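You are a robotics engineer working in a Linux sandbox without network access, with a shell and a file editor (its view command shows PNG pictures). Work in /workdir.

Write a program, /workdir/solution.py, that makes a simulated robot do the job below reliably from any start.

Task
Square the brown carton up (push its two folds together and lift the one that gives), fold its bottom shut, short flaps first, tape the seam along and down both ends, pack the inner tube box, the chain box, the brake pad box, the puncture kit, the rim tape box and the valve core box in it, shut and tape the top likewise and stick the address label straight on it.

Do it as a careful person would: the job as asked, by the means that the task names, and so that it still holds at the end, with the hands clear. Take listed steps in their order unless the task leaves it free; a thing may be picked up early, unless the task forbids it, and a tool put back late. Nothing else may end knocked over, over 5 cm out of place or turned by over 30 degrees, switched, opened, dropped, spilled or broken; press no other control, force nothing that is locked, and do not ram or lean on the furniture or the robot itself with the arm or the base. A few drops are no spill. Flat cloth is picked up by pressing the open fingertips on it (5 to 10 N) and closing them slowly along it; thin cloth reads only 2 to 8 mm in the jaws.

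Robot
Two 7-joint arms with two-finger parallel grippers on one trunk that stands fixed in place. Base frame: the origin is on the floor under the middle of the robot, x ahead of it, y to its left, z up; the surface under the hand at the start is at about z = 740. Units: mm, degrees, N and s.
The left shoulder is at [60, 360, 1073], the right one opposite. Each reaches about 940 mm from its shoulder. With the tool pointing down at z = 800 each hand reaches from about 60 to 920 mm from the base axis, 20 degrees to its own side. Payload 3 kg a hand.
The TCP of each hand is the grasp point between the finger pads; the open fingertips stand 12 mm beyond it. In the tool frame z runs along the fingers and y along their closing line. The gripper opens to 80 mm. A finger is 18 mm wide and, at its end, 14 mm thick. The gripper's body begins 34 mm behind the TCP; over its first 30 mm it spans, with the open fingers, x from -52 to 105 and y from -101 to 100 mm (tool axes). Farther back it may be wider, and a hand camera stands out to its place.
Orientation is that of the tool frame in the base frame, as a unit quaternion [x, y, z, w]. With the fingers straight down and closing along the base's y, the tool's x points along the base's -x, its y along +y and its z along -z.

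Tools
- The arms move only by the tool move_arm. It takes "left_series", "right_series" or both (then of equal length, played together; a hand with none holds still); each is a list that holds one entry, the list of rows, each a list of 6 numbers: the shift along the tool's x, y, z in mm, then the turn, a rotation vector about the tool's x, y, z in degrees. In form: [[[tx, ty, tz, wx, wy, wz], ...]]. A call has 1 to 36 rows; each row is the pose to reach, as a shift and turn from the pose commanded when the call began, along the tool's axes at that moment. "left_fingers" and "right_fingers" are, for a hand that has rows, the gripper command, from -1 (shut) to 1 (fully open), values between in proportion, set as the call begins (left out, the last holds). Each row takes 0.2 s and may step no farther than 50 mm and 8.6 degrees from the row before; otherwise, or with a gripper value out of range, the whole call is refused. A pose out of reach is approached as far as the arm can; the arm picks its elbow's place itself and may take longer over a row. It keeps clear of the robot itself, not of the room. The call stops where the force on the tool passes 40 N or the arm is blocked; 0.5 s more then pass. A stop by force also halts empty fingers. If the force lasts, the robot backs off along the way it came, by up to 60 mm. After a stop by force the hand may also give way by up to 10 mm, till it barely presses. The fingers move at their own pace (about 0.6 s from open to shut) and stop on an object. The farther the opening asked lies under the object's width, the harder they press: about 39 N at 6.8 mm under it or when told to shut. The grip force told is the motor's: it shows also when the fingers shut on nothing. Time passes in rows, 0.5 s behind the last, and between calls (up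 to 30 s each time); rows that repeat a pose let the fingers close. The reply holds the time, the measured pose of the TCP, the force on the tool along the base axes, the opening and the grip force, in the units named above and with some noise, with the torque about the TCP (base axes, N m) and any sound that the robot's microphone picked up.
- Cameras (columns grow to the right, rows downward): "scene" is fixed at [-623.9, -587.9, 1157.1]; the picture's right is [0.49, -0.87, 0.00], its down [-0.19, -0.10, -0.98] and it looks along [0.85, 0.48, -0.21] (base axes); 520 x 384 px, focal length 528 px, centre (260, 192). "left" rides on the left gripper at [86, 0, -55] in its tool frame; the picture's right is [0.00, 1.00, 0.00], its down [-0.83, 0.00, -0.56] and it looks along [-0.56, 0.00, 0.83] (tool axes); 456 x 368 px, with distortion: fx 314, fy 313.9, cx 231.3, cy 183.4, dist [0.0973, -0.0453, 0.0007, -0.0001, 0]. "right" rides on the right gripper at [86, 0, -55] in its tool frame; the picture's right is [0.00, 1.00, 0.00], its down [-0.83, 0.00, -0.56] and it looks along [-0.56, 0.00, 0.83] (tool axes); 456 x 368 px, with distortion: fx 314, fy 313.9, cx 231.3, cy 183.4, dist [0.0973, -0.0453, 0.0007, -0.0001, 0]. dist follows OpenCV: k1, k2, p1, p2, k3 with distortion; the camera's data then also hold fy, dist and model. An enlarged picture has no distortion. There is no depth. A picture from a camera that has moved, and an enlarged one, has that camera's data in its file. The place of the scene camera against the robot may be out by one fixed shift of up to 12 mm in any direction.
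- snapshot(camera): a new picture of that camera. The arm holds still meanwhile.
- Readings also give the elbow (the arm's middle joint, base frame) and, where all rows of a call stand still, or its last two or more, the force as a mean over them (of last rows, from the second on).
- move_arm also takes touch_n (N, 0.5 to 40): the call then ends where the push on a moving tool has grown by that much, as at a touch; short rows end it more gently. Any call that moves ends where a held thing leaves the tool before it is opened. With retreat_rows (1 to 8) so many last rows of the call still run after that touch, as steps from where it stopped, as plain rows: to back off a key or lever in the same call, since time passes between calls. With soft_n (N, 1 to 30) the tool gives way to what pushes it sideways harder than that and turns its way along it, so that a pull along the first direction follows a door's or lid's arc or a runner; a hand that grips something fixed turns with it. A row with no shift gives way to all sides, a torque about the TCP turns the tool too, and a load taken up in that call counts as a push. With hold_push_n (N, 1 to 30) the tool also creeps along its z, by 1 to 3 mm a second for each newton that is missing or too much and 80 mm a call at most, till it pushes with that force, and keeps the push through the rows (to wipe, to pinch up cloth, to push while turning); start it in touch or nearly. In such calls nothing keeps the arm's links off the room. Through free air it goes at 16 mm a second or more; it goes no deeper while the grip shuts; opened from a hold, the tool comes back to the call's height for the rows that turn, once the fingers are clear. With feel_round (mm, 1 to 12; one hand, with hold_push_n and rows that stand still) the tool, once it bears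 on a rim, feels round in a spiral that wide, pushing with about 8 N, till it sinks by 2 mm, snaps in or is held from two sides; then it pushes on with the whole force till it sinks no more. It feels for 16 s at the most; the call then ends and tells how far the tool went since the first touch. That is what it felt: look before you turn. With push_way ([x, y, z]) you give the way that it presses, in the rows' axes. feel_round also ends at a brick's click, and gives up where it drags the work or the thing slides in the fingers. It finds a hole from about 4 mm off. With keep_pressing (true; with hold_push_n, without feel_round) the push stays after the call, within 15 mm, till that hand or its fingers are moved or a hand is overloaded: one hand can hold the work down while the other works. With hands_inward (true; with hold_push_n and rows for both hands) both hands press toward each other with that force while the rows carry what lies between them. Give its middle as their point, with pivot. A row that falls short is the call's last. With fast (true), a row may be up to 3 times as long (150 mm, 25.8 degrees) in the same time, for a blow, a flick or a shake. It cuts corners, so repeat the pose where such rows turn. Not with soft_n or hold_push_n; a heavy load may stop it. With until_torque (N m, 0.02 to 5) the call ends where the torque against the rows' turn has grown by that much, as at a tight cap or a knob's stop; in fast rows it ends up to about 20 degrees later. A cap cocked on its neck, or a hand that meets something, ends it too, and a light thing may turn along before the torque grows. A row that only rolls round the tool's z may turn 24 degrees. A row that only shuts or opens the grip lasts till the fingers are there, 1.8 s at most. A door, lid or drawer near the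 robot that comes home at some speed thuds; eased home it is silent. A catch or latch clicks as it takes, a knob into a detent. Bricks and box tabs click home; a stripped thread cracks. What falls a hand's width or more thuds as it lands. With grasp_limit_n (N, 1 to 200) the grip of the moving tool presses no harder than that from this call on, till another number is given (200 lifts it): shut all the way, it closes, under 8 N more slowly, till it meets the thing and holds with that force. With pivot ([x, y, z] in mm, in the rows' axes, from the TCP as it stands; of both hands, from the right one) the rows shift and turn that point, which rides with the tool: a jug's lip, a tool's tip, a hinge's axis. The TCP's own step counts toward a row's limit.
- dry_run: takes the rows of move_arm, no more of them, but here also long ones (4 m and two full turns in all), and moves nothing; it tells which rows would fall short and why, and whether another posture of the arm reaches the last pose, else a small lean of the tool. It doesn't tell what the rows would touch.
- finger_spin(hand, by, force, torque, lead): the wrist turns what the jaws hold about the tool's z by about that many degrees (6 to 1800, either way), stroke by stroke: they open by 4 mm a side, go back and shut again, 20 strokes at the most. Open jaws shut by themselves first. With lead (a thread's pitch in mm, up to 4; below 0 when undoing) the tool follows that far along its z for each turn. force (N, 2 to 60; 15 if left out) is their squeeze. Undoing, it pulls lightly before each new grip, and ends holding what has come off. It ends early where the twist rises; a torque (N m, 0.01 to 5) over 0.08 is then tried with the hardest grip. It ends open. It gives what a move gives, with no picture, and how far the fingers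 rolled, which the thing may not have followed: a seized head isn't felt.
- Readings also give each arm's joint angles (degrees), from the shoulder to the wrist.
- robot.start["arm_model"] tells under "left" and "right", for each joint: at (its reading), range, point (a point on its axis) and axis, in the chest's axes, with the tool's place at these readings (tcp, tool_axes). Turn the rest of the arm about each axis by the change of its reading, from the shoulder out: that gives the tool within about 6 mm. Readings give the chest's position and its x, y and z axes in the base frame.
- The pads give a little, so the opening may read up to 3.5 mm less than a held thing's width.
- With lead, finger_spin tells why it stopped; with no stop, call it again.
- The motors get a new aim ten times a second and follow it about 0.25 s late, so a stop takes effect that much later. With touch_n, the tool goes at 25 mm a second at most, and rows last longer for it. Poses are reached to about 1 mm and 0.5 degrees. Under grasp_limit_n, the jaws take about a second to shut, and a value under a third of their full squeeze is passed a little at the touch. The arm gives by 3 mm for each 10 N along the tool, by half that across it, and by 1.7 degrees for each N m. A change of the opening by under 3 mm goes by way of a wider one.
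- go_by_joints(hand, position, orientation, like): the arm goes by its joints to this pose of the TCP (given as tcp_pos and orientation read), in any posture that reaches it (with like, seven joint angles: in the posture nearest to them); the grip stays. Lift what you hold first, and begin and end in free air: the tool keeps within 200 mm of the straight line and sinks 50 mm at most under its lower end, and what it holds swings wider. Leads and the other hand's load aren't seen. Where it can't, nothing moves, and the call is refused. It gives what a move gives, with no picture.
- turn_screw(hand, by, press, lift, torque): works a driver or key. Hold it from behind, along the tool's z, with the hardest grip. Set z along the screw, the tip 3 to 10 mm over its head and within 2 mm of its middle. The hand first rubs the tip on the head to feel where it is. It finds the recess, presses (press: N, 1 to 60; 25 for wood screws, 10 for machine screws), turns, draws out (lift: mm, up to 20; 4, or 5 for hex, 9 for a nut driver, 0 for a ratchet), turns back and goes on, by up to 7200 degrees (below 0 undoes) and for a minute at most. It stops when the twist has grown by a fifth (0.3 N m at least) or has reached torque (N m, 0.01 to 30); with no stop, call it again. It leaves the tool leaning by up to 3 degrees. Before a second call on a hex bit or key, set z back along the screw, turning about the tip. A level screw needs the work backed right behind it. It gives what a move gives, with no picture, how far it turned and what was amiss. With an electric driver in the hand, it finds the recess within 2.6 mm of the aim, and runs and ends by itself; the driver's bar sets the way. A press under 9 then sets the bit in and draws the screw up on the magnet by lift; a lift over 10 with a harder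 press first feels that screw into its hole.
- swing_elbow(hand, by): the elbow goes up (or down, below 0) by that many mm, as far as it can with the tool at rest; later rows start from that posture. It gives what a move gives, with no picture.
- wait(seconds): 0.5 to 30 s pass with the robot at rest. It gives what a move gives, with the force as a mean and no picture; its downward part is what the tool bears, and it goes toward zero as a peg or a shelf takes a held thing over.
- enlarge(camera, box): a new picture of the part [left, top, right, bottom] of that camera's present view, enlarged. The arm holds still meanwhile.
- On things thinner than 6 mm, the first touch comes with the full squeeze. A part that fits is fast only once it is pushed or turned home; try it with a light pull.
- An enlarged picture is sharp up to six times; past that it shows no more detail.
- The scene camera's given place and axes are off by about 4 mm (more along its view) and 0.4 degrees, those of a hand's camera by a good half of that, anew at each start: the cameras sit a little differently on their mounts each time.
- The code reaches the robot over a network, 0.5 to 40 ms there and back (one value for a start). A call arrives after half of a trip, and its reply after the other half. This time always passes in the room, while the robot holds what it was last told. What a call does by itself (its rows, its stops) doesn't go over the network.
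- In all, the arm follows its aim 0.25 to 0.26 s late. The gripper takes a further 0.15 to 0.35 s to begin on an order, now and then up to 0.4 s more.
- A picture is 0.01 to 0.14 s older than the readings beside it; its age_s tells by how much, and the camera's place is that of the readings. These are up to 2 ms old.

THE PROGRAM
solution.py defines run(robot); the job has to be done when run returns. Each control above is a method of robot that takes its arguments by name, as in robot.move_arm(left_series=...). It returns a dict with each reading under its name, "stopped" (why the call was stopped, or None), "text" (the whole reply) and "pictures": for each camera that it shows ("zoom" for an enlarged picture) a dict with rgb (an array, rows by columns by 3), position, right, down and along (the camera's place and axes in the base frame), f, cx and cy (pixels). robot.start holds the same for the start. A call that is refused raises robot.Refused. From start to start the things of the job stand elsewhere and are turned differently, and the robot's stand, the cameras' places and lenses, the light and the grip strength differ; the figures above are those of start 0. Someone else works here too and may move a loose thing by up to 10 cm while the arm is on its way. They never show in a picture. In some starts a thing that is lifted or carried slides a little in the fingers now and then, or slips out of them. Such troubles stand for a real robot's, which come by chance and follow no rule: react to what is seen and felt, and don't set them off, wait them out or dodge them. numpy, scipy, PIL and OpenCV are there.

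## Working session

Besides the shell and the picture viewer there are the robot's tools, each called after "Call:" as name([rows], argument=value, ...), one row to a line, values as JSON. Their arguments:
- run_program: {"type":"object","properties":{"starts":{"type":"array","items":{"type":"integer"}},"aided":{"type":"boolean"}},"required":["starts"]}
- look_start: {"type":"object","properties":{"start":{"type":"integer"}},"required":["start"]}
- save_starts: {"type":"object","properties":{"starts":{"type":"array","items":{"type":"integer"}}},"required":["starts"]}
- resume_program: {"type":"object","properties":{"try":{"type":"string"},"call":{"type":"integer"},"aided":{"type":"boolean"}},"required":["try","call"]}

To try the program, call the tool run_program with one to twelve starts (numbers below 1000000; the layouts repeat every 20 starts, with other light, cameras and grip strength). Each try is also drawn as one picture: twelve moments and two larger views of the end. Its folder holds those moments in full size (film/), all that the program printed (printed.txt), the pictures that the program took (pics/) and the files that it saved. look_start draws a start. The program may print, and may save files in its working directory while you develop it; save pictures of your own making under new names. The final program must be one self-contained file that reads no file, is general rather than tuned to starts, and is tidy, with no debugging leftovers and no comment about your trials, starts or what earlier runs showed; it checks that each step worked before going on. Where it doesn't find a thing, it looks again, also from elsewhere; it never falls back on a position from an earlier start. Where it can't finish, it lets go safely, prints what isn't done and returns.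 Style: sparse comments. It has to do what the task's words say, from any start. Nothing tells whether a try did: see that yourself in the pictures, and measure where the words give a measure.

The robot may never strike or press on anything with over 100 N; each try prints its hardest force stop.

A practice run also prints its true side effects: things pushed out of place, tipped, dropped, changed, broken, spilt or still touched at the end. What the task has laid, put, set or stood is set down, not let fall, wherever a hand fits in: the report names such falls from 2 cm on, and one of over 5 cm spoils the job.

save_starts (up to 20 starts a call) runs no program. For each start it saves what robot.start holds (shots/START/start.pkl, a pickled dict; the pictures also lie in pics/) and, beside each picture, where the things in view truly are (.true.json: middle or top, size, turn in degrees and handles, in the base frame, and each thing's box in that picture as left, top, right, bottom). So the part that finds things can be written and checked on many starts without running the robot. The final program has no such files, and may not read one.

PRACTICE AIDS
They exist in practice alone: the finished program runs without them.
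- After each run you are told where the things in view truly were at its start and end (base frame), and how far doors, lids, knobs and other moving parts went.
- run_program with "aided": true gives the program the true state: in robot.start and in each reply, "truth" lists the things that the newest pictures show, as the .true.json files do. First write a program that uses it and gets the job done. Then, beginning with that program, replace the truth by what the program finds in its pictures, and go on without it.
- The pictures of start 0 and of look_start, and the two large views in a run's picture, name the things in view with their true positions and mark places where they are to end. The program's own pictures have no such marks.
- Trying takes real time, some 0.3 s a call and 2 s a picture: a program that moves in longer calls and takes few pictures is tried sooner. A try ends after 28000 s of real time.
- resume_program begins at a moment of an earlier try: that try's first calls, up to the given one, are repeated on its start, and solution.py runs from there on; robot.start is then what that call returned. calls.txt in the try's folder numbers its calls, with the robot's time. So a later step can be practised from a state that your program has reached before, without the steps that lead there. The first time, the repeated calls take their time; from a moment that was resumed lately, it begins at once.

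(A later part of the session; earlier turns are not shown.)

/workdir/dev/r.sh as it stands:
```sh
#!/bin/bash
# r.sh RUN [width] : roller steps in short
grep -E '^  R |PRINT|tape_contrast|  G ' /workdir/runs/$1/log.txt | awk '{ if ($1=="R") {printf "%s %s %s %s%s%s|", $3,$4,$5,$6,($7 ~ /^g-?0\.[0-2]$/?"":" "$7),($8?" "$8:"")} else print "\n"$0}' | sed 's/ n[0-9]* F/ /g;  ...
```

```bash
cd /workdir; sed -n 400,740p src/f_job.py; cat src/z_run.py
```

```text
        tube = self.tube_at(TUBE_GRIP)
        hands, rolls = self.hands_at(tube), self.plan_clamp(tube)[1]
        order = 1 if hands == HANDS else -1
        standing = mul((0 * Z, rot(Z, 90 - 90 * order)), TUBE_STANDING)
        work = joined(carried(both(on_tube, (-15, rolls)), standing)[::order], both(on_short, (self.rim, 0), (self.rim, 170)),
                      both(on_end, (-20, self.rim - 27, 15)))
        goal = self.plan(tube, range(72, 97, 8), work)
        grip = TUBE_GRIP * Z, np.eye(3)
        ends = mul(tube, grip), mul(mul(goal, standing), grip)
        way = [mul(at_height(between(*ends, k), TABLE + 215), inv(grip)) for k in np.linspace(0, 1, 13)]
        held = self.clamp(tube, lambda side, press: on_tube(side, press, rolls), [*way[::4], mul(goal, standing)], hands, 72, 8)
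        self.bot.above = TABLE + 280
        self.bot.move(**dict(zip(hands, carried(held, *way))), step=25)
        self.carton = goal
        self.set_down(mul(goal, standing), held, both(on_tube, (-20, rolls)), hands)
        self.see_carton()

    def fold_shorts(self):
        """Bends both short flaps in so far that they stay down."""
        rim, end = self.rim, 170 if self.rim == RIM_BOTTOM_UP else 135
        begin = round(min(self.flaps[:2])) if min(self.flaps[:2]) < -15 else 0
        self.start_at(on_short, (rim, begin, 0, 20), (rim, end), 80)
        self.sweep(on_short, [(rim, a) for a in (*range(begin, 0, 8), *range(5, end, 10), end)], step=10, hold=2)
        self.sweep(on_short, [(rim, a) for a in range(end, 69, -15)], step=20)
        self.flaps[:2] = 90 if rim == RIM_BOTTOM_UP else 70
        self.see_carton()
        if min(self.flaps[:2]) < 50:
            raise Failed('the short flaps do not stay down')

    def to_station(self):
        goal = self.station()
        if not is_near(goal, self.carton, 20, 5):
            self.carry(goal)
            self.see_carton()

    def fold_longs(self):
        """Folds both long flaps over the short ones; they spring back about half way."""
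        bot, rim, carton = self.bot, self.rim, self.carton
        begin = [round(a) if a < -15 else 0 for a in self.flaps[2:]]

        def arc(side, a):
            return [mul(carton, on_long(side, rim, b)) for b in (*range(a, 0, 8), *range(0, 91, 10))]
        if self.flaps[2] > -35 or self.flaps[3] > 15:
            self.start_at(on_long, (rim, min(begin), 0, 20), (rim, 90), 60)
            bot.move(arc(1, min(begin)), arc(-1, min(begin)), step=10, hold=2)
        else:
            # The goods keep the short flaps from being bent far in, so one hand holds them down at first.
            bot.travel(mul(carton, on_shorts(40)), mul(carton, on_long(-1, rim, begin[1], 0, 30)), gaps={'left': 80, 'right': 60},
                       then={'left': arc(1, begin[0])[::4], 'right': arc(-1, begin[0])[::4]})
            bot.move(left=mul(carton, on_shorts(-4)), step=12, hold=1)
            bot.move(right=arc(-1, begin[1]) + [mul(carton, on_long(-1, rim, 90, -3.5))], step=10, hold=2)
            beside = mul(carton, on_long(1, rim, begin[0], 0, 30))
            bot.move(left=[mul(carton, on_shorts(90)), up(beside, 100), beside], gaps=60)
            bot.move(left=arc(1, begin[0]), step=10, hold=2)
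        # A crease that was bent outward before needs longer to set.
        self.sweep(on_long, [(rim, 90, -3.5)], hold=2 if rim == RIM_BOTTOM_UP else 30)
        self.sweep(on_long, [(rim, 70), (rim, 50), (rim, 30), (rim, 30, 20)], step=15)
        self.flaps[2:] = 42
        self.see_carton()
        if min(self.flaps[2:]) < 28:
            raise Failed('the long flaps do not stay in')

    def gun_grasp(self, p):
        """The hand on the gun's handle, rolled so far that its body clears the label feeder."""
        options = [(roll / 4, mul(spot(*p, GUN_Z), (GUN_GRIP[0], rot(X, -roll) @ GUN_GRIP[1]))) for roll in (4, 8, 12, 16)]
        return choose(options, lambda pose: [crowding(hand_points(pose, 55), [feeder_solid(self.label)], 6)])[1]

    def take_gun(self):
        bot = self.bot
        self.gun = self.close_in('tape gun', 'right', self.gun, find_gun, self.gun_grasp, 110, 50)
        if self.gun_home is None:
            self.gun_home = self.gun
        grasp, head = self.gun_grasp(self.gun), mul(spot(*self.gun), (12 * X, np.eye(3)))
        self.pick('tape gun', 'right', grasp, 22.5, 50)
        self.gun = self.gun_home
        self.held['right'] = self.gun_grasp(self.gun_home), 55
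        self.handle = handle_edge(bot.look('right'), bot.pose('right'))
        # Held level, the gun would droop between the fingers, so it is first tipped up on its head.
        tipped = [mul(up((head[0], head[1] @ rot(Y, a)), 2 + a / 10), mul(inv(head), grasp)) for a in (1, 3, *range(6, 43, 4))]
        bot.move(right=tipped + eased(tipped[-1], (grasp[0] + 300 * Z, head[1] @ rot(Y, 55) @ head[1].T @ grasp[1]), 10))

    def droop(self):
        """How far the gun has turned between the fingers since it was picked up."""
        edge = handle_edge(self.bot.look('right'), self.bot.pose('right'))
        droop = 0.85 * np.degrees(np.arctan2(self.handle[2] - edge[2], edge[0]))
        if abs(droop) > 13:
            raise Failed('the tape gun has turned in the fingers')
        return droop

    def put_gun_back(self):
        bot = self.bot
        if self.gun_home is None:
            return
        bot.travel(left=camera_pose(up(self.carton, 100)[0], Y, 36, 430))
        if 'right' not in self.held and self.gun is not self.gun_home:
            self.take_gun()
        if 'right' in self.held:
            place, opening = self.held['right']
            bot.move(right=eased(bot.aim['right'], up(place, 300), 18) + eased(up(place, 300), up(place, 28), 16))
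            self.put('right', place, opening, touch_n=6)
        self.gun_home = None

    def hold_flaps(self):
        """Presses both long flaps flat with the left hand, closing the fingers so that they don't slide."""
        bot, begin = self.bot, np.clip(min(self.flaps[2:]) - 2, 34, 50)
        r = (35 + 3.5 * cos(begin)) / sin(begin)
        bot.travel(left=mul(self.carton, on_seam(self.rim, 80)), gaps=80)
        for a in (begin, 54, 65, 77, 90):
            dz = r * cos(a) + 3.5 * sin(a) - 3.5 - 1.5 * (a > begin)
            bot.move(left=mul(self.carton, on_seam(self.rim, dz)), gaps=2 * (75 - r * sin(a) + 3.5 * cos(a)))
        bot.move(left=mul(self.carton, on_seam(self.rim, -6)), step=3, hold=2)

    def lay_tape(self):
        """Rolls the tape up the far end, along the seam and down the near end, and cuts it there."""
        bot, rim, carton = self.bot, self.rim, self.carton
        bot.move(right=eased(bot.aim['right'], mul(carton, shift(taping(rim, 140, 63, 0), -70 * Y)), 20))
        roller = Roller(bot, carton, rim, self.droop())
        roller.go(150, 30, 0, step=25)
        roller.go(142, -43, 0, step=25)
        roller.go(131, -43, 0)
        # The tape sticks from about 4 N on, and little more than that turns the handle in the fingers.
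        roller.follow((0, 0), 0, 5, lambda x, z: roller.presses(3.9))
        roller.follow((0, 0), 9, 4.5, lambda x, z: z > -9)
        roller.follow((0, 90), 4, 4.5, lambda x, z: x < 102)
        roller.follow((90, 90), 9, 8, lambda x, z: x < 80)
        if not roller.feeds:
            raise Failed('the tape does not stick')
        aside = vec(-40, 110, rim + 83), lean(heading(45), 20)
        bot.move(left=[up(bot.aim['left'], 60), mul(carton, aside), mul(carton, beside_seam(rim, 40))])
        bot.move(left=mul(carton, beside_seam(rim, -7)), gaps=50, step=8, hold=1)
        for x, tilt in ((40, 0), (0, 10), (-35, 25), (-65, 42), (-90, 56)):
            roller.advance(roller.at[0] - x, 8, tilt, step=8)
        roller.advance(5, 6)
        top = roller.at[1]
        roller.follow((90, 180), 5, 5, lambda x, z: z < top - 6)
        # The gun's head would hook on the rim of the wall, so it passes that with a gap.
        wall = roller.at[0]
        for x, z in ((wall - 10, top - 12), (wall - 10, top - 32), (wall - 1, top - 32)):
            roller.go(x, z, 56, step=8)
        roller.normal = 180
        roller.follow((180, 180), 0, 6, lambda x, z: roller.presses(4.6))
        roller.follow((180, 180), 8, 5.5, lambda x, z: z < top - 68)
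        for tilt in range(48, 19, -4):
            roller.advance(0, 5, tilt, turn=2)
            if bot.heard('snap') or np.linalg.norm(roller.push) > 13:
                break
        roller.go(*roller.at - (25, 0), roller.tilt, step=5)
        roller.go(-165, 83, 20, step=15)
        bot.move(left=up(bot.aim['left'], 80))

    def tape(self):
        """Tapes the seam; a strip that turns out incomplete gets another one over it."""
        if min(self.flaps[2:]) < 33:
            self.fold_longs()
        if min(self.flaps[2:]) < SHUT or not self.is_taped():
            if self.troubled:
                self.to_station()
            self.take_gun()
            self.hold_flaps()
            self.lay_tape()
            self.flaps[:] = 90
            self.put_gun_back()
            if not self.is_taped():
                raise Failed('the tape does not run along the seam and down both ends')
        self.put_gun_back()
        self.see_carton()
        if min(self.flaps[2:]) < SHUT:
            raise Failed('the tape does not hold the flaps shut')

    def is_taped(self):
        views = self.look_around(self.carton, self.rim, place_of(self.carton)[2] - 78, 400)
        return tape_contrast(views, self.carton, self.rim) > 0.1

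    def turn_over(self):
        """Turns the carton upright, and sets it down where the goods can be reached beside its open flaps."""
        rim, stay = RIM_UPRIGHT, (0 * Z, np.eye(3))
        if self.rim == rim:
            return

        def turning(k, press=-15):
            carton, tilt = flipping(stay, stay, k)
            return carried(both(on_end, (press, END_GRIP, tilt)), up(carton, {0: END_GRIP - 190, 1: -11 - END_GRIP}.get(k, 0)))
        self.carry(self.plan(self.carton, range(78, 103, 12), joined(both(on_end, (-20, self.rim - 27, 15)), turning(0), turning(0.5))))
        self.see_carton()
        work = joined(turning(1), both(in_flap, ('long', 115), ('short', 120)), both(on_short, (rim, SPLAYED, 0, 20), (rim, 135)),
                      [[box_release(name, size) for name, (size, _) in GOODS.items()][::2], []])
        grasps = [self.grasps(name, p) for name, p in self.goods.items()]

        def in_the_way(place):
            solids = carton_solids(place, rim, [SPLAYED - 6] * 4)
            return sum(choose(options, lambda option: [crowding(option[1], solids, 25)])[0] for options in grasps) / 2
        goal = self.plan(self.carton, range(66, 103, 12), work, in_the_way)
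        held = self.clamp(self.carton, lambda side, press: on_end(side, press, END_GRIP, 54), [])
        press = 113.5 - apply(held[0][0], (-9, 0, 12))[0]
        way = [carried(both(on_end, (press, END_GRIP, tilt)), carton)
               for carton, tilt in (flipping(self.carton, goal, k) for k in np.linspace(0, 1, 25))]
        self.bot.move(*joined(*way), turn=6)
        self.carton, self.rim, self.flaps, self.bot.above = goal, rim, vec(0, 0, 0, 0), TABLE + 205
        self.set_down(mul(goal, (178 * Z, rot(X, 180))), *(both(on_end, (p, END_GRIP, 116)) for p in (press, -25)))
        self.see_carton()

    def splay(self):
        """Bends the top flaps outward, out of the way of the hand."""
        for kind, end in (('long', 115), ('short', 120)):
            self.start_at(in_flap, (kind, 0, 12), (kind, end), 26)
            self.sweep(in_flap, [(kind, a) for a in (*range(0, end, 10), end)], step=12, hold=2)
            self.sweep(in_flap, [(kind, a) for a in range(end, 40, -15)], step=25)
        self.flaps[:] = SPLAYED
        self.see_carton()
        if max(self.flaps) > -45:
            raise Failed('the top flaps do not stay open')

    def grasps(self, name, p):
        """The ways to take a box, as (cost, (pose, points that the hand passes)), the carton left aside."""
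        size, solids, arm = p[3:], self.solids(name), self.bot.arm['left']
        cases = list(itertools.product((0, 90, 180, 270) if size[0] == size[1] else (90, 270), (0, -8, 8, -15, 15)))
        poses = [mul((vec(*p[:2], TABLE + size[2] / 2), rot(Z, p[2] + turn) @ rot(Y, roll)), box_grasp(name, size)) for turn, roll in cases]
        strain = arm.strain([up(pose, dz) for pose in poses for dz in (0, 70)]).reshape(-1, 2).max(1)
        points = [np.vstack([hand_points(up(pose, dz), size[1] + 14) for dz in (0, 30, 60, 90)]) for pose in poses]
        return [(abs(roll) / 4 + more + crowding(option[1], solids, 8), option) for (_, roll), more, option in zip(cases, strain, zip(poses, points))]

    def plan_grasp(self, name, p):
        solids, arm = carton_solids(self.carton, self.rim, self.flaps), self.bot.arm['left']
        twist = arm.split(mul(self.carton, box_release(name, p[3:])))[2]
        return choose(self.grasps(name, p), lambda option: [crowding(option[1], solids), abs(arm.split(option[0])[2] - twist) / 200])[1][0]

    def pack(self, name):
        bot, fallen = self.bot, name in self.fallen
        if np.linalg.norm(bot.aim['right'][0] - PARKED['right'][0]) > 20:
            bot.travel(right=PARKED['right'])
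        try:
            p = self.close_in(name, 'left', self.goods[name], lambda views, near: find_box(views, name, lambda q: self.is_free(q, name), near, fallen),
                              functools.partial(self.plan_grasp, name), 150 if fallen else 45, min(80, self.goods[name][4] + 16))
        except Failed:
            # What slipped over the open carton and is nowhere on the bench has fallen into it.
            if not fallen or bot.reply['stopped'] or np.linalg.norm(self.goods[name][:2] - self.carton[0][:2]) > 190:
                raise
        else:
            self.goods[name] = p
            self.pick(name, 'left', self.plan_grasp(name, p), p[4] - 1, p[4] + 18)
            self.put('left', mul(self.carton, box_release(name, p[3:])), p[4] + 8, 45)
        del self.goods[name]

    def take_label(self):
        bot = self.bot

        def over_label(distance):
            bot.travel(right=camera_pose(vec(*self.label[:2], LABEL_Z), -X, 25, distance), gaps=80)
            return [bot.look('right')]
        self.label = self.seek('address label', lambda views: find_label(views, self.label), lambda: over_label(260), lambda: over_label(400))
        end = mul(spot(*self.label, LABEL_Z), (-57 * X, np.eye(3)))

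        def peel(*cases):
            return [mul(end, on_label((x, 0, z))) for x, z in cases]
        bot.go('right', shift(peel((0, 93))[0], -20 * Y), LABEL_GRIP_SEED)
        bot.move(right=peel((-8, 23), (-4, 3), (14, 3)), gaps=44, step=15)
        for x, z, gap in ((14, 3, 24), (16, 9, 14), (19, 17, 8), (27, 28, 7), (29, 31, 0)):
            bot.move(right=peel((x, z)), gaps=gap, hold=2)
        bot.move(right=peel((28, 43), (40, 73), (60, 113), (60, 220)), step=10)

    def stick_label(self):
        """Lays the label along the seam, its far end first, and presses it down all along."""
        bot, carton, top = self.bot, self.carton, RIM_UPRIGHT + 3.5

        def lay(*cases):
            return [mul(carton, on_label((x, -33, top + z), curl)) for x, z, curl in cases]

        def press(x, dz):
            return mul(carton, rest(lean(Y, 50), -19, 19, vec(x, -22, top + dz), Z))
        self.take_label()
        bot.travel(left=mul(carton, (vec(37, 150, 210), lean(Y, 50))), gaps=10)
        bot.move(right=lay((13, 170, 52), (13, 100, 52)), step=25)
        bot.move(right=lay((13, 87, 52), (-11, 68, 54), (-24, 44, 58), (-28, 31, 58)), step=5, hold=1)
        bot.move(left=[mul(carton, (vec(37, 80, 170), lean(Y, 50))), press(37, 15)])
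        bot.move(left=press(37, -4), step=5, hold=1)
        bot.move(gaps={'right': 26}, hold=2)
        bot.move(right=shift(bot.aim['right'], carton[1] @ (-20, -60, 2)), step=4)
        bot.move(left=press(37, 60), right=up(bot.aim['right'], 150))

    def rub_label(self):
        views = self.look_around(self.carton, self.rim)
        p = find_label(views, place_of(self.carton), TABLE + RIM_UPRIGHT + 3.5)
        if p is None:
            raise Failed('the label is not to be seen on the carton')
        label = spot(*p[:2], place_of(self.carton)[2], TABLE + RIM_UPRIGHT + 3.5)
        dabs = [mul(label, rest(lean(Y, 0), -19, 19, vec(x, 0, dz), Z)) for x in (36, 0, -36) for dz in (12, -4, -4, 12)]
        self.bot.travel(up(dabs[0], 30), PARKED['right'], gaps=10)
        for k in range(0, 12, 4):
            self.bot.move(left=dabs[k:k + 2], step=8, hold=1)
            self.bot.move(left=dabs[k + 3], step=8)
        self.see_carton()
        if abs(wrap(p[2] - place_of(self.carton)[2], 90)) > 8:
            raise Failed('the label is crooked')

    def recover(self, trouble):
        """Notes where a dropped thing has to be looked for, frees the hands and looks at the carton again."""
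        if isinstance(trouble, Dropped):
            hand = 'left' if 'left hand' in str(trouble) else 'right'
            below = self.bot.pose(hand)
            if self.held.pop(hand, None) and hand == 'right':
                self.gun = vec(*mul(below, inv(GUN_GRIP))[0][:2], self.gun[2])
            elif hand == 'left':
                name = next(name for name in GOODS if name in self.goods)
                self.goods[name][:2] = below[0][:2]
                self.fallen.add(name)
        self.let_go()
        if self.carton is not None:
            self.see_carton()
        elif self.tube is not None:
            with contextlib.suppress(Failed):
                self.see_tube()

    def attempt(self, name, step, tries=5):
        trouble = None
        for self.troubled in range(tries):
            try:
                if trouble:
                    self.recover(trouble)
                return step()
            except Failed as new:
                trouble = new
                print(f'{name}: {trouble}')
        with contextlib.suppress(Failed):
            self.recover(trouble)
        raise trouble

    def steps(self):
        return [('find the things', self.survey), ('square the carton', self.square), ('stand it bottom up', self.stand_up),
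                ('fold the short bottom flaps', self.fold_shorts), ('move it within reach of the tape gun', self.to_station),
                ('fold the long bottom flaps', self.fold_longs), ('tape the bottom', self.tape),
                ('turn it upright', self.turn_over), ('open the top flaps', self.splay),
                *((f'pack the {name}', functools.partial(self.pack, name)) for name in GOODS),
                ('look at the carton', self.see_carton),
                ('fold the short top flaps', self.fold_shorts), ('move it within reach of the tape gun', self.to_station),
                ('fold the long top flaps', self.fold_longs), ('tape the top', self.tape),
                ('stick the label on', self.stick_label), ('press the label down', self.rub_label)]


def run(robot):
    job = Job(robot)
    steps = job.steps()
    for done, (name, step) in enumerate(steps):
        try:
            job.attempt(name, step)
        except Failed as trouble:
            print(f'Stopped, because {trouble}. Not done:', '; '.join(name for name, _ in steps[done:]))
            return
    print('The carton is packed, taped and labelled.')
```

```bash
cd /workdir; dev/r.sh 069_start28 3000; ls runs/069_start28 runs/069_start28/pics
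```

```text
  G droop 2.1 91 grip 20.2 [ 52.6  -2.4 -10.8]
150,30 -0.1,-1.0|142,-43 0.3,0.8|131,-43 -0.1,-0.0|128,-43 0.1,0.1|125,-43 -0.2,-0.1|122,-43 1.7,-0.8|119,-43 3.2,0.2|117,-43 3.7,0.4|115,-43 3.6,0.3|113,-43 3.9,0.8|112,-43 3.9,0.2 g0.4|110,-43 3.8,-0.1 g0.5 ~|109,-43 3.6,-0.0 g0.5|108,-43 3.9,-0.5 g0.6|108,-34 3.7,-0.8 g0.6|107,-25 3.6,-0.7 g0.6|107,-16 3.8,-0.4 g1.0 ~|108,-7 2.8,0.4 g1.0|108,-3 2.6,0.5 g1.0|109,2 2.4,0.6 g1.0|109,6 1.4,1.2 g0.7|106,8 1.8,3.0 g0.7|102,10 3.9,0.5 g0.7 ~|93,10 4.6,1.9 g1.7|84,15 4.8,4.8 g2.0|75,21 -0.2,0.1|40,19 0.2,2.7|-0,17 t10 0.9,9.3 SNAP~|-35,18 t25 0.7,7.2 ~|-65,17 t42 -0.5,4.0 ~|-90,14 -0.9,5.9 ~|-95,14 -0.0,4.9|-100,13 0.4,5.7 ~|-105,14 0.1,5.8|-110,14 0.5,6.0 g-0.3|-115,14 -0.2,5.8 g-0.3|-120,14 -2.4,1.7 g-0.5|-123,10 -0.2,0.2 g-0.5|-124,5 -7.3,9.8 g-0.5|-134,2 0.7,-1.0 g-0.5|-134,-18 0.2,-0.0 g-0.5|-125,-18 -3.5,0.5 g0.3 ~|-123,-18 -3.8,1.1 g0.4|-122,-18 -4.4,1.5 g0.5|-121,-18 -5.3,2.4 g0.5|-121,-26 -4.0,0.9 g0.6|-120,-34 -3.8,0.7 g0.6 ~|-120,-42 -3.9,0.5 g0.6|-119,-50 -3.3,0.3 g1.3|-122,-58 -0.5,0.4 g1.3|-125,-58 t48 -0.2,-0.1 g1.3|-128,-58 t44 0.1,-0.1 g1.3|-131,-58 t40 -0.1,0.1 g1.3|-134,-58 t36 -0.0,0.4 g1.3|-137,-58 t32 -0.2,0.4 g1.3|-140,-58 t28 -1.6,3.3 g1.3|-143,-58 t24 -3.9,10.1 g1.3|-146,-58 t20 -4.7,17.4 g1.3|-171,-58 t20 0.1,-0.5 g1.3|-165,83 t20 -0.1,0.9 g0.4 SNAP|
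  169 tape_contrast 0.01
PRINT tape the bottom: the tape does not run along the seam and down both ends
  177 tape_contrast 0.00
  G droop 4.7 93 grip 19.2 [ 51.5  -2.  -10.1]
150,30 0.1,0.1|142,-43 -0.1,-0.1|131,-43 -0.3,-0.2|128,-43 -0.3,-0.5|125,-43 0.4,0.5|122,-43 2.5,1.2|119,-43 3.1,-1.3|117,-43 3.7,0.1|115,-43 3.9,0.6 g0.4|113,-43 4.0,0.8 g0.3 ~|113,-34 3.8,0.0 g0.5|112,-25 3.6,-0.2 g0.5|111,-16 3.4,0.9 g0.9|112,-7 2.6,0.2 g0.9|112,-3 2.8,-0.6 g0.9|113,1 1.4,0.9 g0.9|112,5 2.0,1.8 g0.5|108,7 3.1,3.6 g0.5 ~|105,9 4.1,0.9 g0.7|103,13 3.3,3.4 g0.7|100,16 2.6,3.2 g0.7|91,16 0.3,7.0 ~|82,15 0.6,7.4|73,15 0.5,8.4 ~|40,15 0.5,7.6 ~|-0,15 t10 0.9,7.9 ~|-35,15 t25 -0.1,8.1 ~|-65,15 t42 -0.6,4.4 ~|-90,12 -0.2,6.1 ~|-95,12 -0.3,6.9 g0.3 ~|-100,13 -0.3,4.9 g0.3|-105,12 0.5,5.7 g0.3|-110,12 0.2,5.3 g0.3|-115,12 -1.3,6.5 g0.3|-120,11 0.5,-0.3|-122,6 -2.3,2.5|-132,0 -0.1,0.1|-132,-20 -0.3,0.2|-123,-20 -3.7,1.0 ~|-122,-20 -4.3,1.5|-121,-20 -2.5,-0.7 g0.5|-120,-20 -2.0,-0.5 g0.5|-119,-20 -4.1,1.4 g0.6|-118,-28 -3.5,0.6 g0.5|-117,-36 -3.5,1.2 g0.6 ~|-117,-44 -4.4,2.3 g0.6|-116,-52 -3.8,0.8 g1.0|-118,-60 -0.3,0.0 g1.0|-119,-60 t48 -1.0,0.2 g1.0|-121,-60 t44 -0.1,0.2 g1.0|-122,-60 t40 -2.6,2.6 g1.0|-124,-60 t36 -6.0,7.3 g1.0|-125,-60 t32 -6.6,10.8 g1.2|-128,-60 t28 -7.5,17.1 g1.4|-153,-60 t28 0.1,0.2 g1.4|-165,83 t20 0.3,-0.3 g0.8 SNAP|
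  267 tape_contrast 0.34
runs/069_start28:
calls.txt
ck06.pkl
end_left.png
end_right.png
end_scene.png
film
film.png
log.txt
pics
printed.txt
solution.py
v078_gun.pkl
v078_gun.png
v080_gun.pkl
v080_gun.png
v169_ends.pkl
v169_ends.png
v169_endspose.pkl
v174_carton.pkl
v174_carton.png
v177_ends.pkl
v177_ends.png
v177_endspose.pkl
v180_gun.pkl
v180_gun.png
v182_gun.pkl
v182_gun.png
v267_ends.pkl
v267_ends.png
v267_endspose.pkl
v270_carton.pkl
v270_carton.png

runs/069_start28/pics:
095_right.json
095_right.png
098_right.json
098_right.png
100_right.json
100_right.png
105_right.json
105_right.png
118_right.json
118_right.png
199_left.json
199_left.png
200_right.json
200_right.png
205_left.json
205_left.png
206_right.json
206_right.png
208_left.json
208_left.png
209_right.json
209_right.png
212_right.json
212_right.png
215_right.json
215_right.png
219_right.json
219_right.png
231_right.json
231_right.png
305_left.json
305_left.png
306_right.json
306_right.png
308_left.json
308_left.png
309_right.json
309_right.png
310_scene.json
310_scene.png
311_left.json
311_left.png
312_right.json
312_right.png
```

View /workdir/runs/069_start28/film.png

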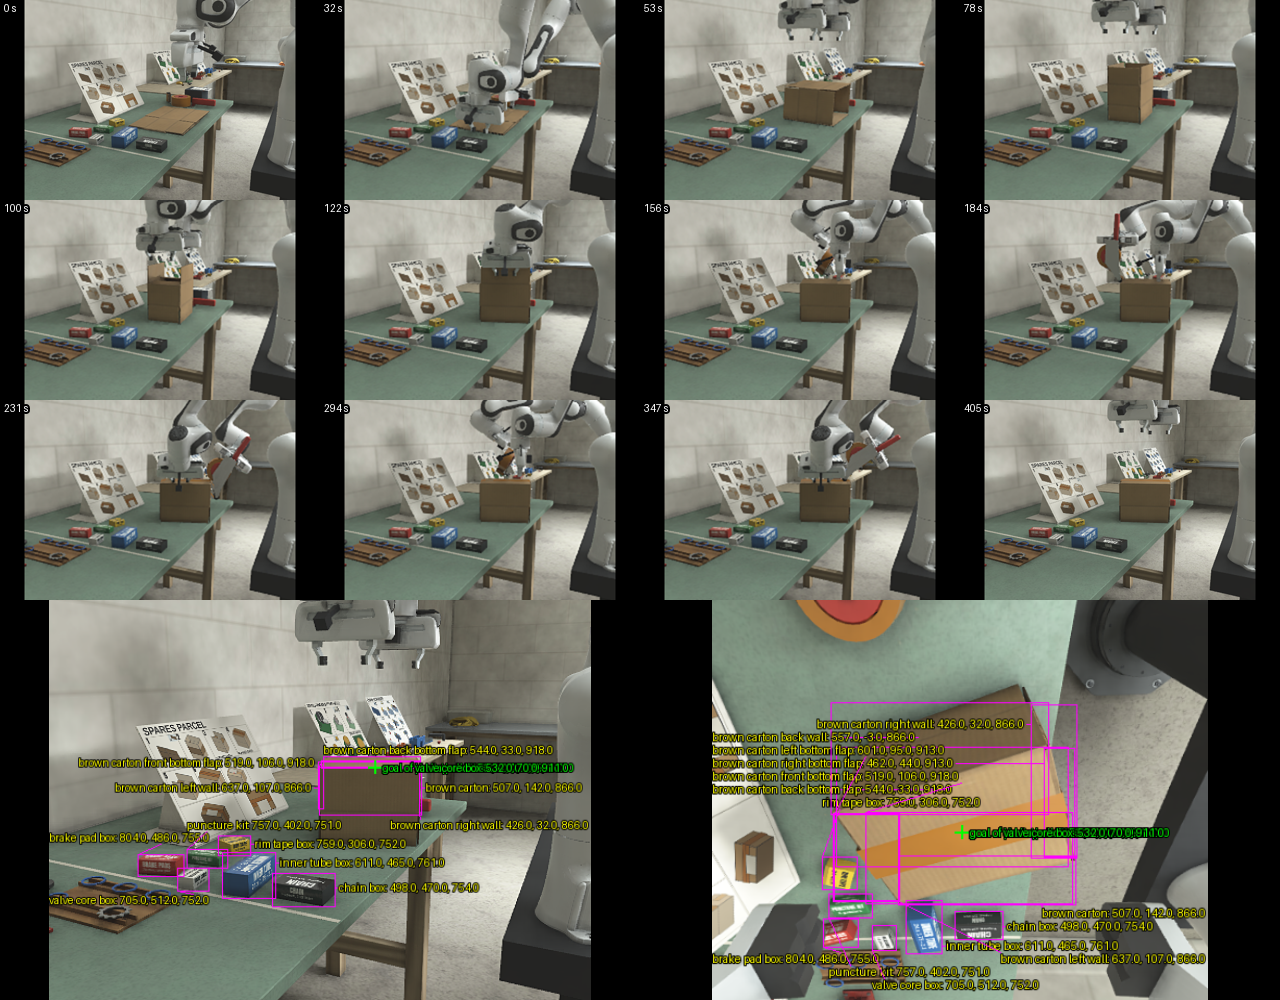

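```bash
cd /workdir; cat dev/wrap.py | head -150; cat dev/b.py
```

```text
# ================= dev wrapper
import sys, pickle, base64, time, builtins, traceback
np.set_printoptions(precision=1, suppress=True, linewidth=200)
_log = open('log.txt', 'w')
def print(*a): builtins.print(*a); log('PRINT', *a)
def log(*a): builtins.print(*a, file=_log, flush=True)
class Proxy:
    def __init__(s, r, n=0, start=None):
        s.r, s.n, s.Refused, s.truth, s.t = r, n, r.Refused, {}, 0
        s.start = {**(start or {}), **r.start}
    def __getattr__(s, name):
        def call(**k):
            rep = getattr(s.r, name)(**k); s.n += 1; s.t = rep.get('time_s', s.t)
            if name in ('snapshot', 'enlarge'):
                for t in rep.get('truth') or []: s.truth[t['name']] = t; t['n'] = s.n
            elif name != 'dry_run' and (VERBOSE or rep.get('stopped')):
                log('    %d %s %.0fs' % (s.n, name[:4], s.t), *['%s %s F%s g%.0f%s %s' % (h[0], np.round(rep[h + '_tcp_pos']).astype(int), vec(*rep[h + '_ft_force']), rep[h + '_finger_gap'], ' T%s' % np.round(100 * vec(*rep[h + '_torque']) @ Rotation.from_quat(rep[h + '_orientation']).as_matrix()).astype(int) if h == 'right' and 18 < rep[h + '_finger_gap'] < 25 else '', np.round(rep[h + '_joint angles']).astype(int).tolist() if VERBOSE > 1 or rep.get('stopped') or name != 'move_arm' or len(k.get(h + '_series', [[]])[0]) > 9 else '') for h in HANDS if VERBOSE > 1 or rep.get('stopped') or h + '_series' in k or k.get('hand') == h], str(rep.get('stopped') or '')[:150])
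            if name == 'dry_run' and 'every row' not in rep['text']: log('    %d DRY' % s.n, rep['text'][:260])
            if name == 'move_arm' and not rep.get('stopped'):
                t = [l for l in rep['text'].split('\n') if 'short' in l or 'reach' in l]
                if t: log('    %d TEXT' % s.n, ' '.join(t)[:300])
            snd = [l for l in rep.get('text', '').split('\n') if 'sound' in l.lower() or 'heard' in l.lower()]
            if snd and set(snd[0][7:].split(', ')) != {'rip'}: log('    %d SOUND' % s.n, snd)
            return rep
        return call
def true_carton(px):
    T = px.truth; o = []
    if 'brown carton' in T:
        t = T['brown carton']; o.append('C%s y%s t%s' % (t['centre'], t['yaw'], t['tilt']))
    for n, t in sorted(T.items()):
        if 'now' in t and t['n'] >= px.n - 1: o.append('%s=%g' % (''.join(w[0] for w in n.split()[2:]), t['now']))
    return ' '.join(o)
def shot(px, tag, views, parts):
    ims = []
    for v in views:
        im = v.rgb.copy()
        if parts is not None:
            for p in outline_points(v, parts)[3]: cv2.circle(im, (int(round(p[0])), int(round(p[1]))), 1, (255, 0, 255), -1)
        ims.append(im)
    cv2.imwrite('v%03d_%s.png' % (px.n, tag), np.hstack(ims)[:, :, ::-1])
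    pickle.dump([(v.picture, v.tool, v.gap_, v.hidden) for v in views], open('v%03d_%s.pkl' % (px.n, tag), 'wb'))
_vi = View.__init__
def _vi2(s, picture, tool, gap, hidden=()):
    _vi(s, picture, tool, gap, hidden); s.picture, s.tool, s.gap_, s.hidden = picture, tool, gap, hidden
View.__init__ = _vi2
def terr(px, name, xy, yaw, per=180):
    t = px.truth.get(name)
    return '' if not t else 'err %s %.1f' % (np.array(xy) - t['centre'][:2], wrap(yaw - t['yaw'], per))
def hook(px):
    g = globals()
    def wrapf(name, model, extra):
        f = g[name]
        def w(views, *a, **k):
            t0 = time.process_time(); p = f(views, *a, **k)
            log('  %d %s' % (px.n, name), a[0] if a and isinstance(a[0], str) else '', None if p is None else vec(*p), '' if p is None and name != 'find_carton' else extra(p, *a), '%.1fs' % (time.process_time() - t0))
            if len(views) < 4 or p is None or name == 'find_flat': shot(px, name[5:], views, None if p is None else model(p, *a))
            return p
        g[name] = w
    def flat_err(p, *a):
        t = px.truth.get('brown carton'); return terr(px, 'brown carton', p[:2], p[2] - 90, 360)
    def carton_err(p, *a):
        t = px.truth.get('brown carton')
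        if not t or p is None: return true_carton(px)
        d = (vec(*t['centre'][:2], 0) - vec(*p[:2], 0)) @ rot(Z, p[2])
        return 'err [%.1f %.1f] %.1f | ' % (d[0] - 0 * sin(p[3]), abs(d[1]) - 76.75, wrap(p[2] - t['yaw'], 180)) + true_carton(px)
    wrapf('find_flat', lambda p, *a: flat_model(p), flat_err)
    wrapf('find_tube', lambda p, *a: tube_model(p), lambda p, *a: flat_err(p) + ' ' + true_carton(px))
    wrapf('find_carton', lambda p, rim, *a: carton_model(rim)(p), carton_err)
    wrapf('find_gun', lambda p, *a: gun_model(p), lambda p, *a: terr(px, 'red tape gun', apply(spot(*p), (-140, 48, 0))[:2], p[2]))
    wrapf('find_label', lambda p, near=None, z=LABEL_Z: rigid(LABEL, z=z)(p), lambda p, *a: terr(px, 'address label', p[:2], p[2] - 90))
    wrapf('find_box', lambda p, n, *a: box_model(p[3:])(p), lambda p, n, *a: terr(px, n, p[:2], p[2], 90 if 'rim' in n else 180))
    plan = Job.best_place
    def plan2(s, *a, **k):
        t0 = time.process_time(); r = plan(s, *a, **k); log('  plan', place_of(r), 'cost %.1f' % LASTC[0], '%.1fs' % (time.process_time() - t0)); return r
    Job.best_place = plan2
    ft = g['fit']
    def fit2(sights, guess, spread, *a):
        r = ft(sights, guess, spread, *a)
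        if sys._getframe(1).f_code.co_name == 'square': log('  hover', r[0] - guess, 'share %.2f' % r[1]); shot(px, 'hover', [s[0] for s in sights], flat_model(r[0]))
        return r
    g['fit'] = fit2
    tc = g['tape_contrast']
    def tc2(vs, c, rim):
        r = tc(vs, c, rim); log('  %d tape_contrast %.2f' % (px.n, r)); shot(px, 'ends', vs, None); pickle.dump((c, rim), open('v%03d_endspose.pkl' % px.n, 'wb')); return r
    g['tape_contrast'] = tc2
    rg = Roller.go
    def rg2(s, *a, **k):
        rg(s, *a, **k); log('  R %d' % px.n, '%.0f,%.0f t%d n%.0f F%.1f,%.1f g%.1f' % (*s.at, s.tilt, s.normal, *s.push, s.pried), 'SNAP' * s.bot.heard('snap') + '~' * s.bot.heard('rip'))
    Roller.go = rg2
    dr = Job.droop
    def dr2(s):
        r = dr(s); t = px.truth.get('red tape gun'); log('  G droop %.1f' % r, t and t['tilt'], 'grip', s.bot.reply['right_grasp_force'], s.handle); return r
    Job.droop = dr2
    ch = g['choose']
    def ch2(*a):
        r = ch(*a); LASTC[0] = r[0]
        if not isinstance(r[1], tuple) or np.ndim(r[1][0]) == 0: log('  choose', r)
        return r
    g['choose'] = ch2
LASTC = [0]
def run(robot):
    ck = pickle.loads(base64.b64decode(RESUME)) if RESUME else None
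    px = Proxy(robot, ck['n'] if ck else 0, ck and ck['start']); hook(px)
    job = Job(px); first = 0
    if ck:
        job.__dict__.update(ck['job']); job.bot.__dict__.update(ck['bot']); first = ck['i']
    try:
        if 'experiment' in globals(): return experiment(job, px)
        for i, (name, step) in enumerate(job.steps()):
            if i < first: continue
            if i > LAST: break
            pickle.dump({'n': px.n, 'i': i, 'start': {k: px.start[k] for k in ('arm_model', 'chest position')},
                         'job': {k: v for k, v in job.__dict__.items() if k != 'bot'},
                         'bot': {k: getattr(job.bot, k) for k in ('aim', 'above')}}, open('ck%02d.pkl' % i, 'wb'))
            log('== %d %s (call %d, %.0fs)' % (i, name, px.n, px.t))
            if hasattr(job, 'attempt'): job.attempt(name, step)
            else: step()
        log('DONE', px.n, px.t)
    except Exception as e:
        log('FAILED', repr(e), [(f.name, f.lineno) for f in traceback.extract_tb(e.__traceback__)][1:])
        for h in HANDS: log('   ', h, job.bot.pose(h)[0], 'aim', job.bot.aim[h][0], np.round(job.bot.reply[h + '_joint angles']))
    for cam in ('scene', 'left', 'right'):
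        cv2.imwrite('end_%s.png' % cam, px.snapshot(camera=cam)['pictures'][cam]['rgb'][:, :, ::-1])
    log('end', true_carton(px))
"""b.py [final] [last=N] [v=N] [from=TRY:STEP] [x=file]"""
import sys,glob,base64,pickle
o=dict((a.split('=')+[''])[:2] for a in sys.argv[1:])
src=''.join(open(f).read() for f in sorted(glob.glob('/workdir/src/[a-z]_*.py')))
if 'final' not in o:
    res=''
    if 'from' in o:
        t,i=o['from'].split(':'); d=glob.glob('/workdir/runs/%s*'%t); assert len(d)==1,d
        raw=open('%s/ck%02d.pkl'%(d[0],int(i)),'rb').read(); res=base64.b64encode(raw).decode(); print('try',d[0].split('/')[-1],'call',pickle.loads(raw)['n'])
    src+='\nRESUME=%r\nLAST=%s\nVERBOSE=%s\n'%(res,o.get('last',99),o.get('v',1))+open('/workdir/dev/wrap.py').read()
    if 'x' in o: src+=open(o['x']).read()
open('/workdir/solution.py','w').write(src); compile(src,'s','exec')
```

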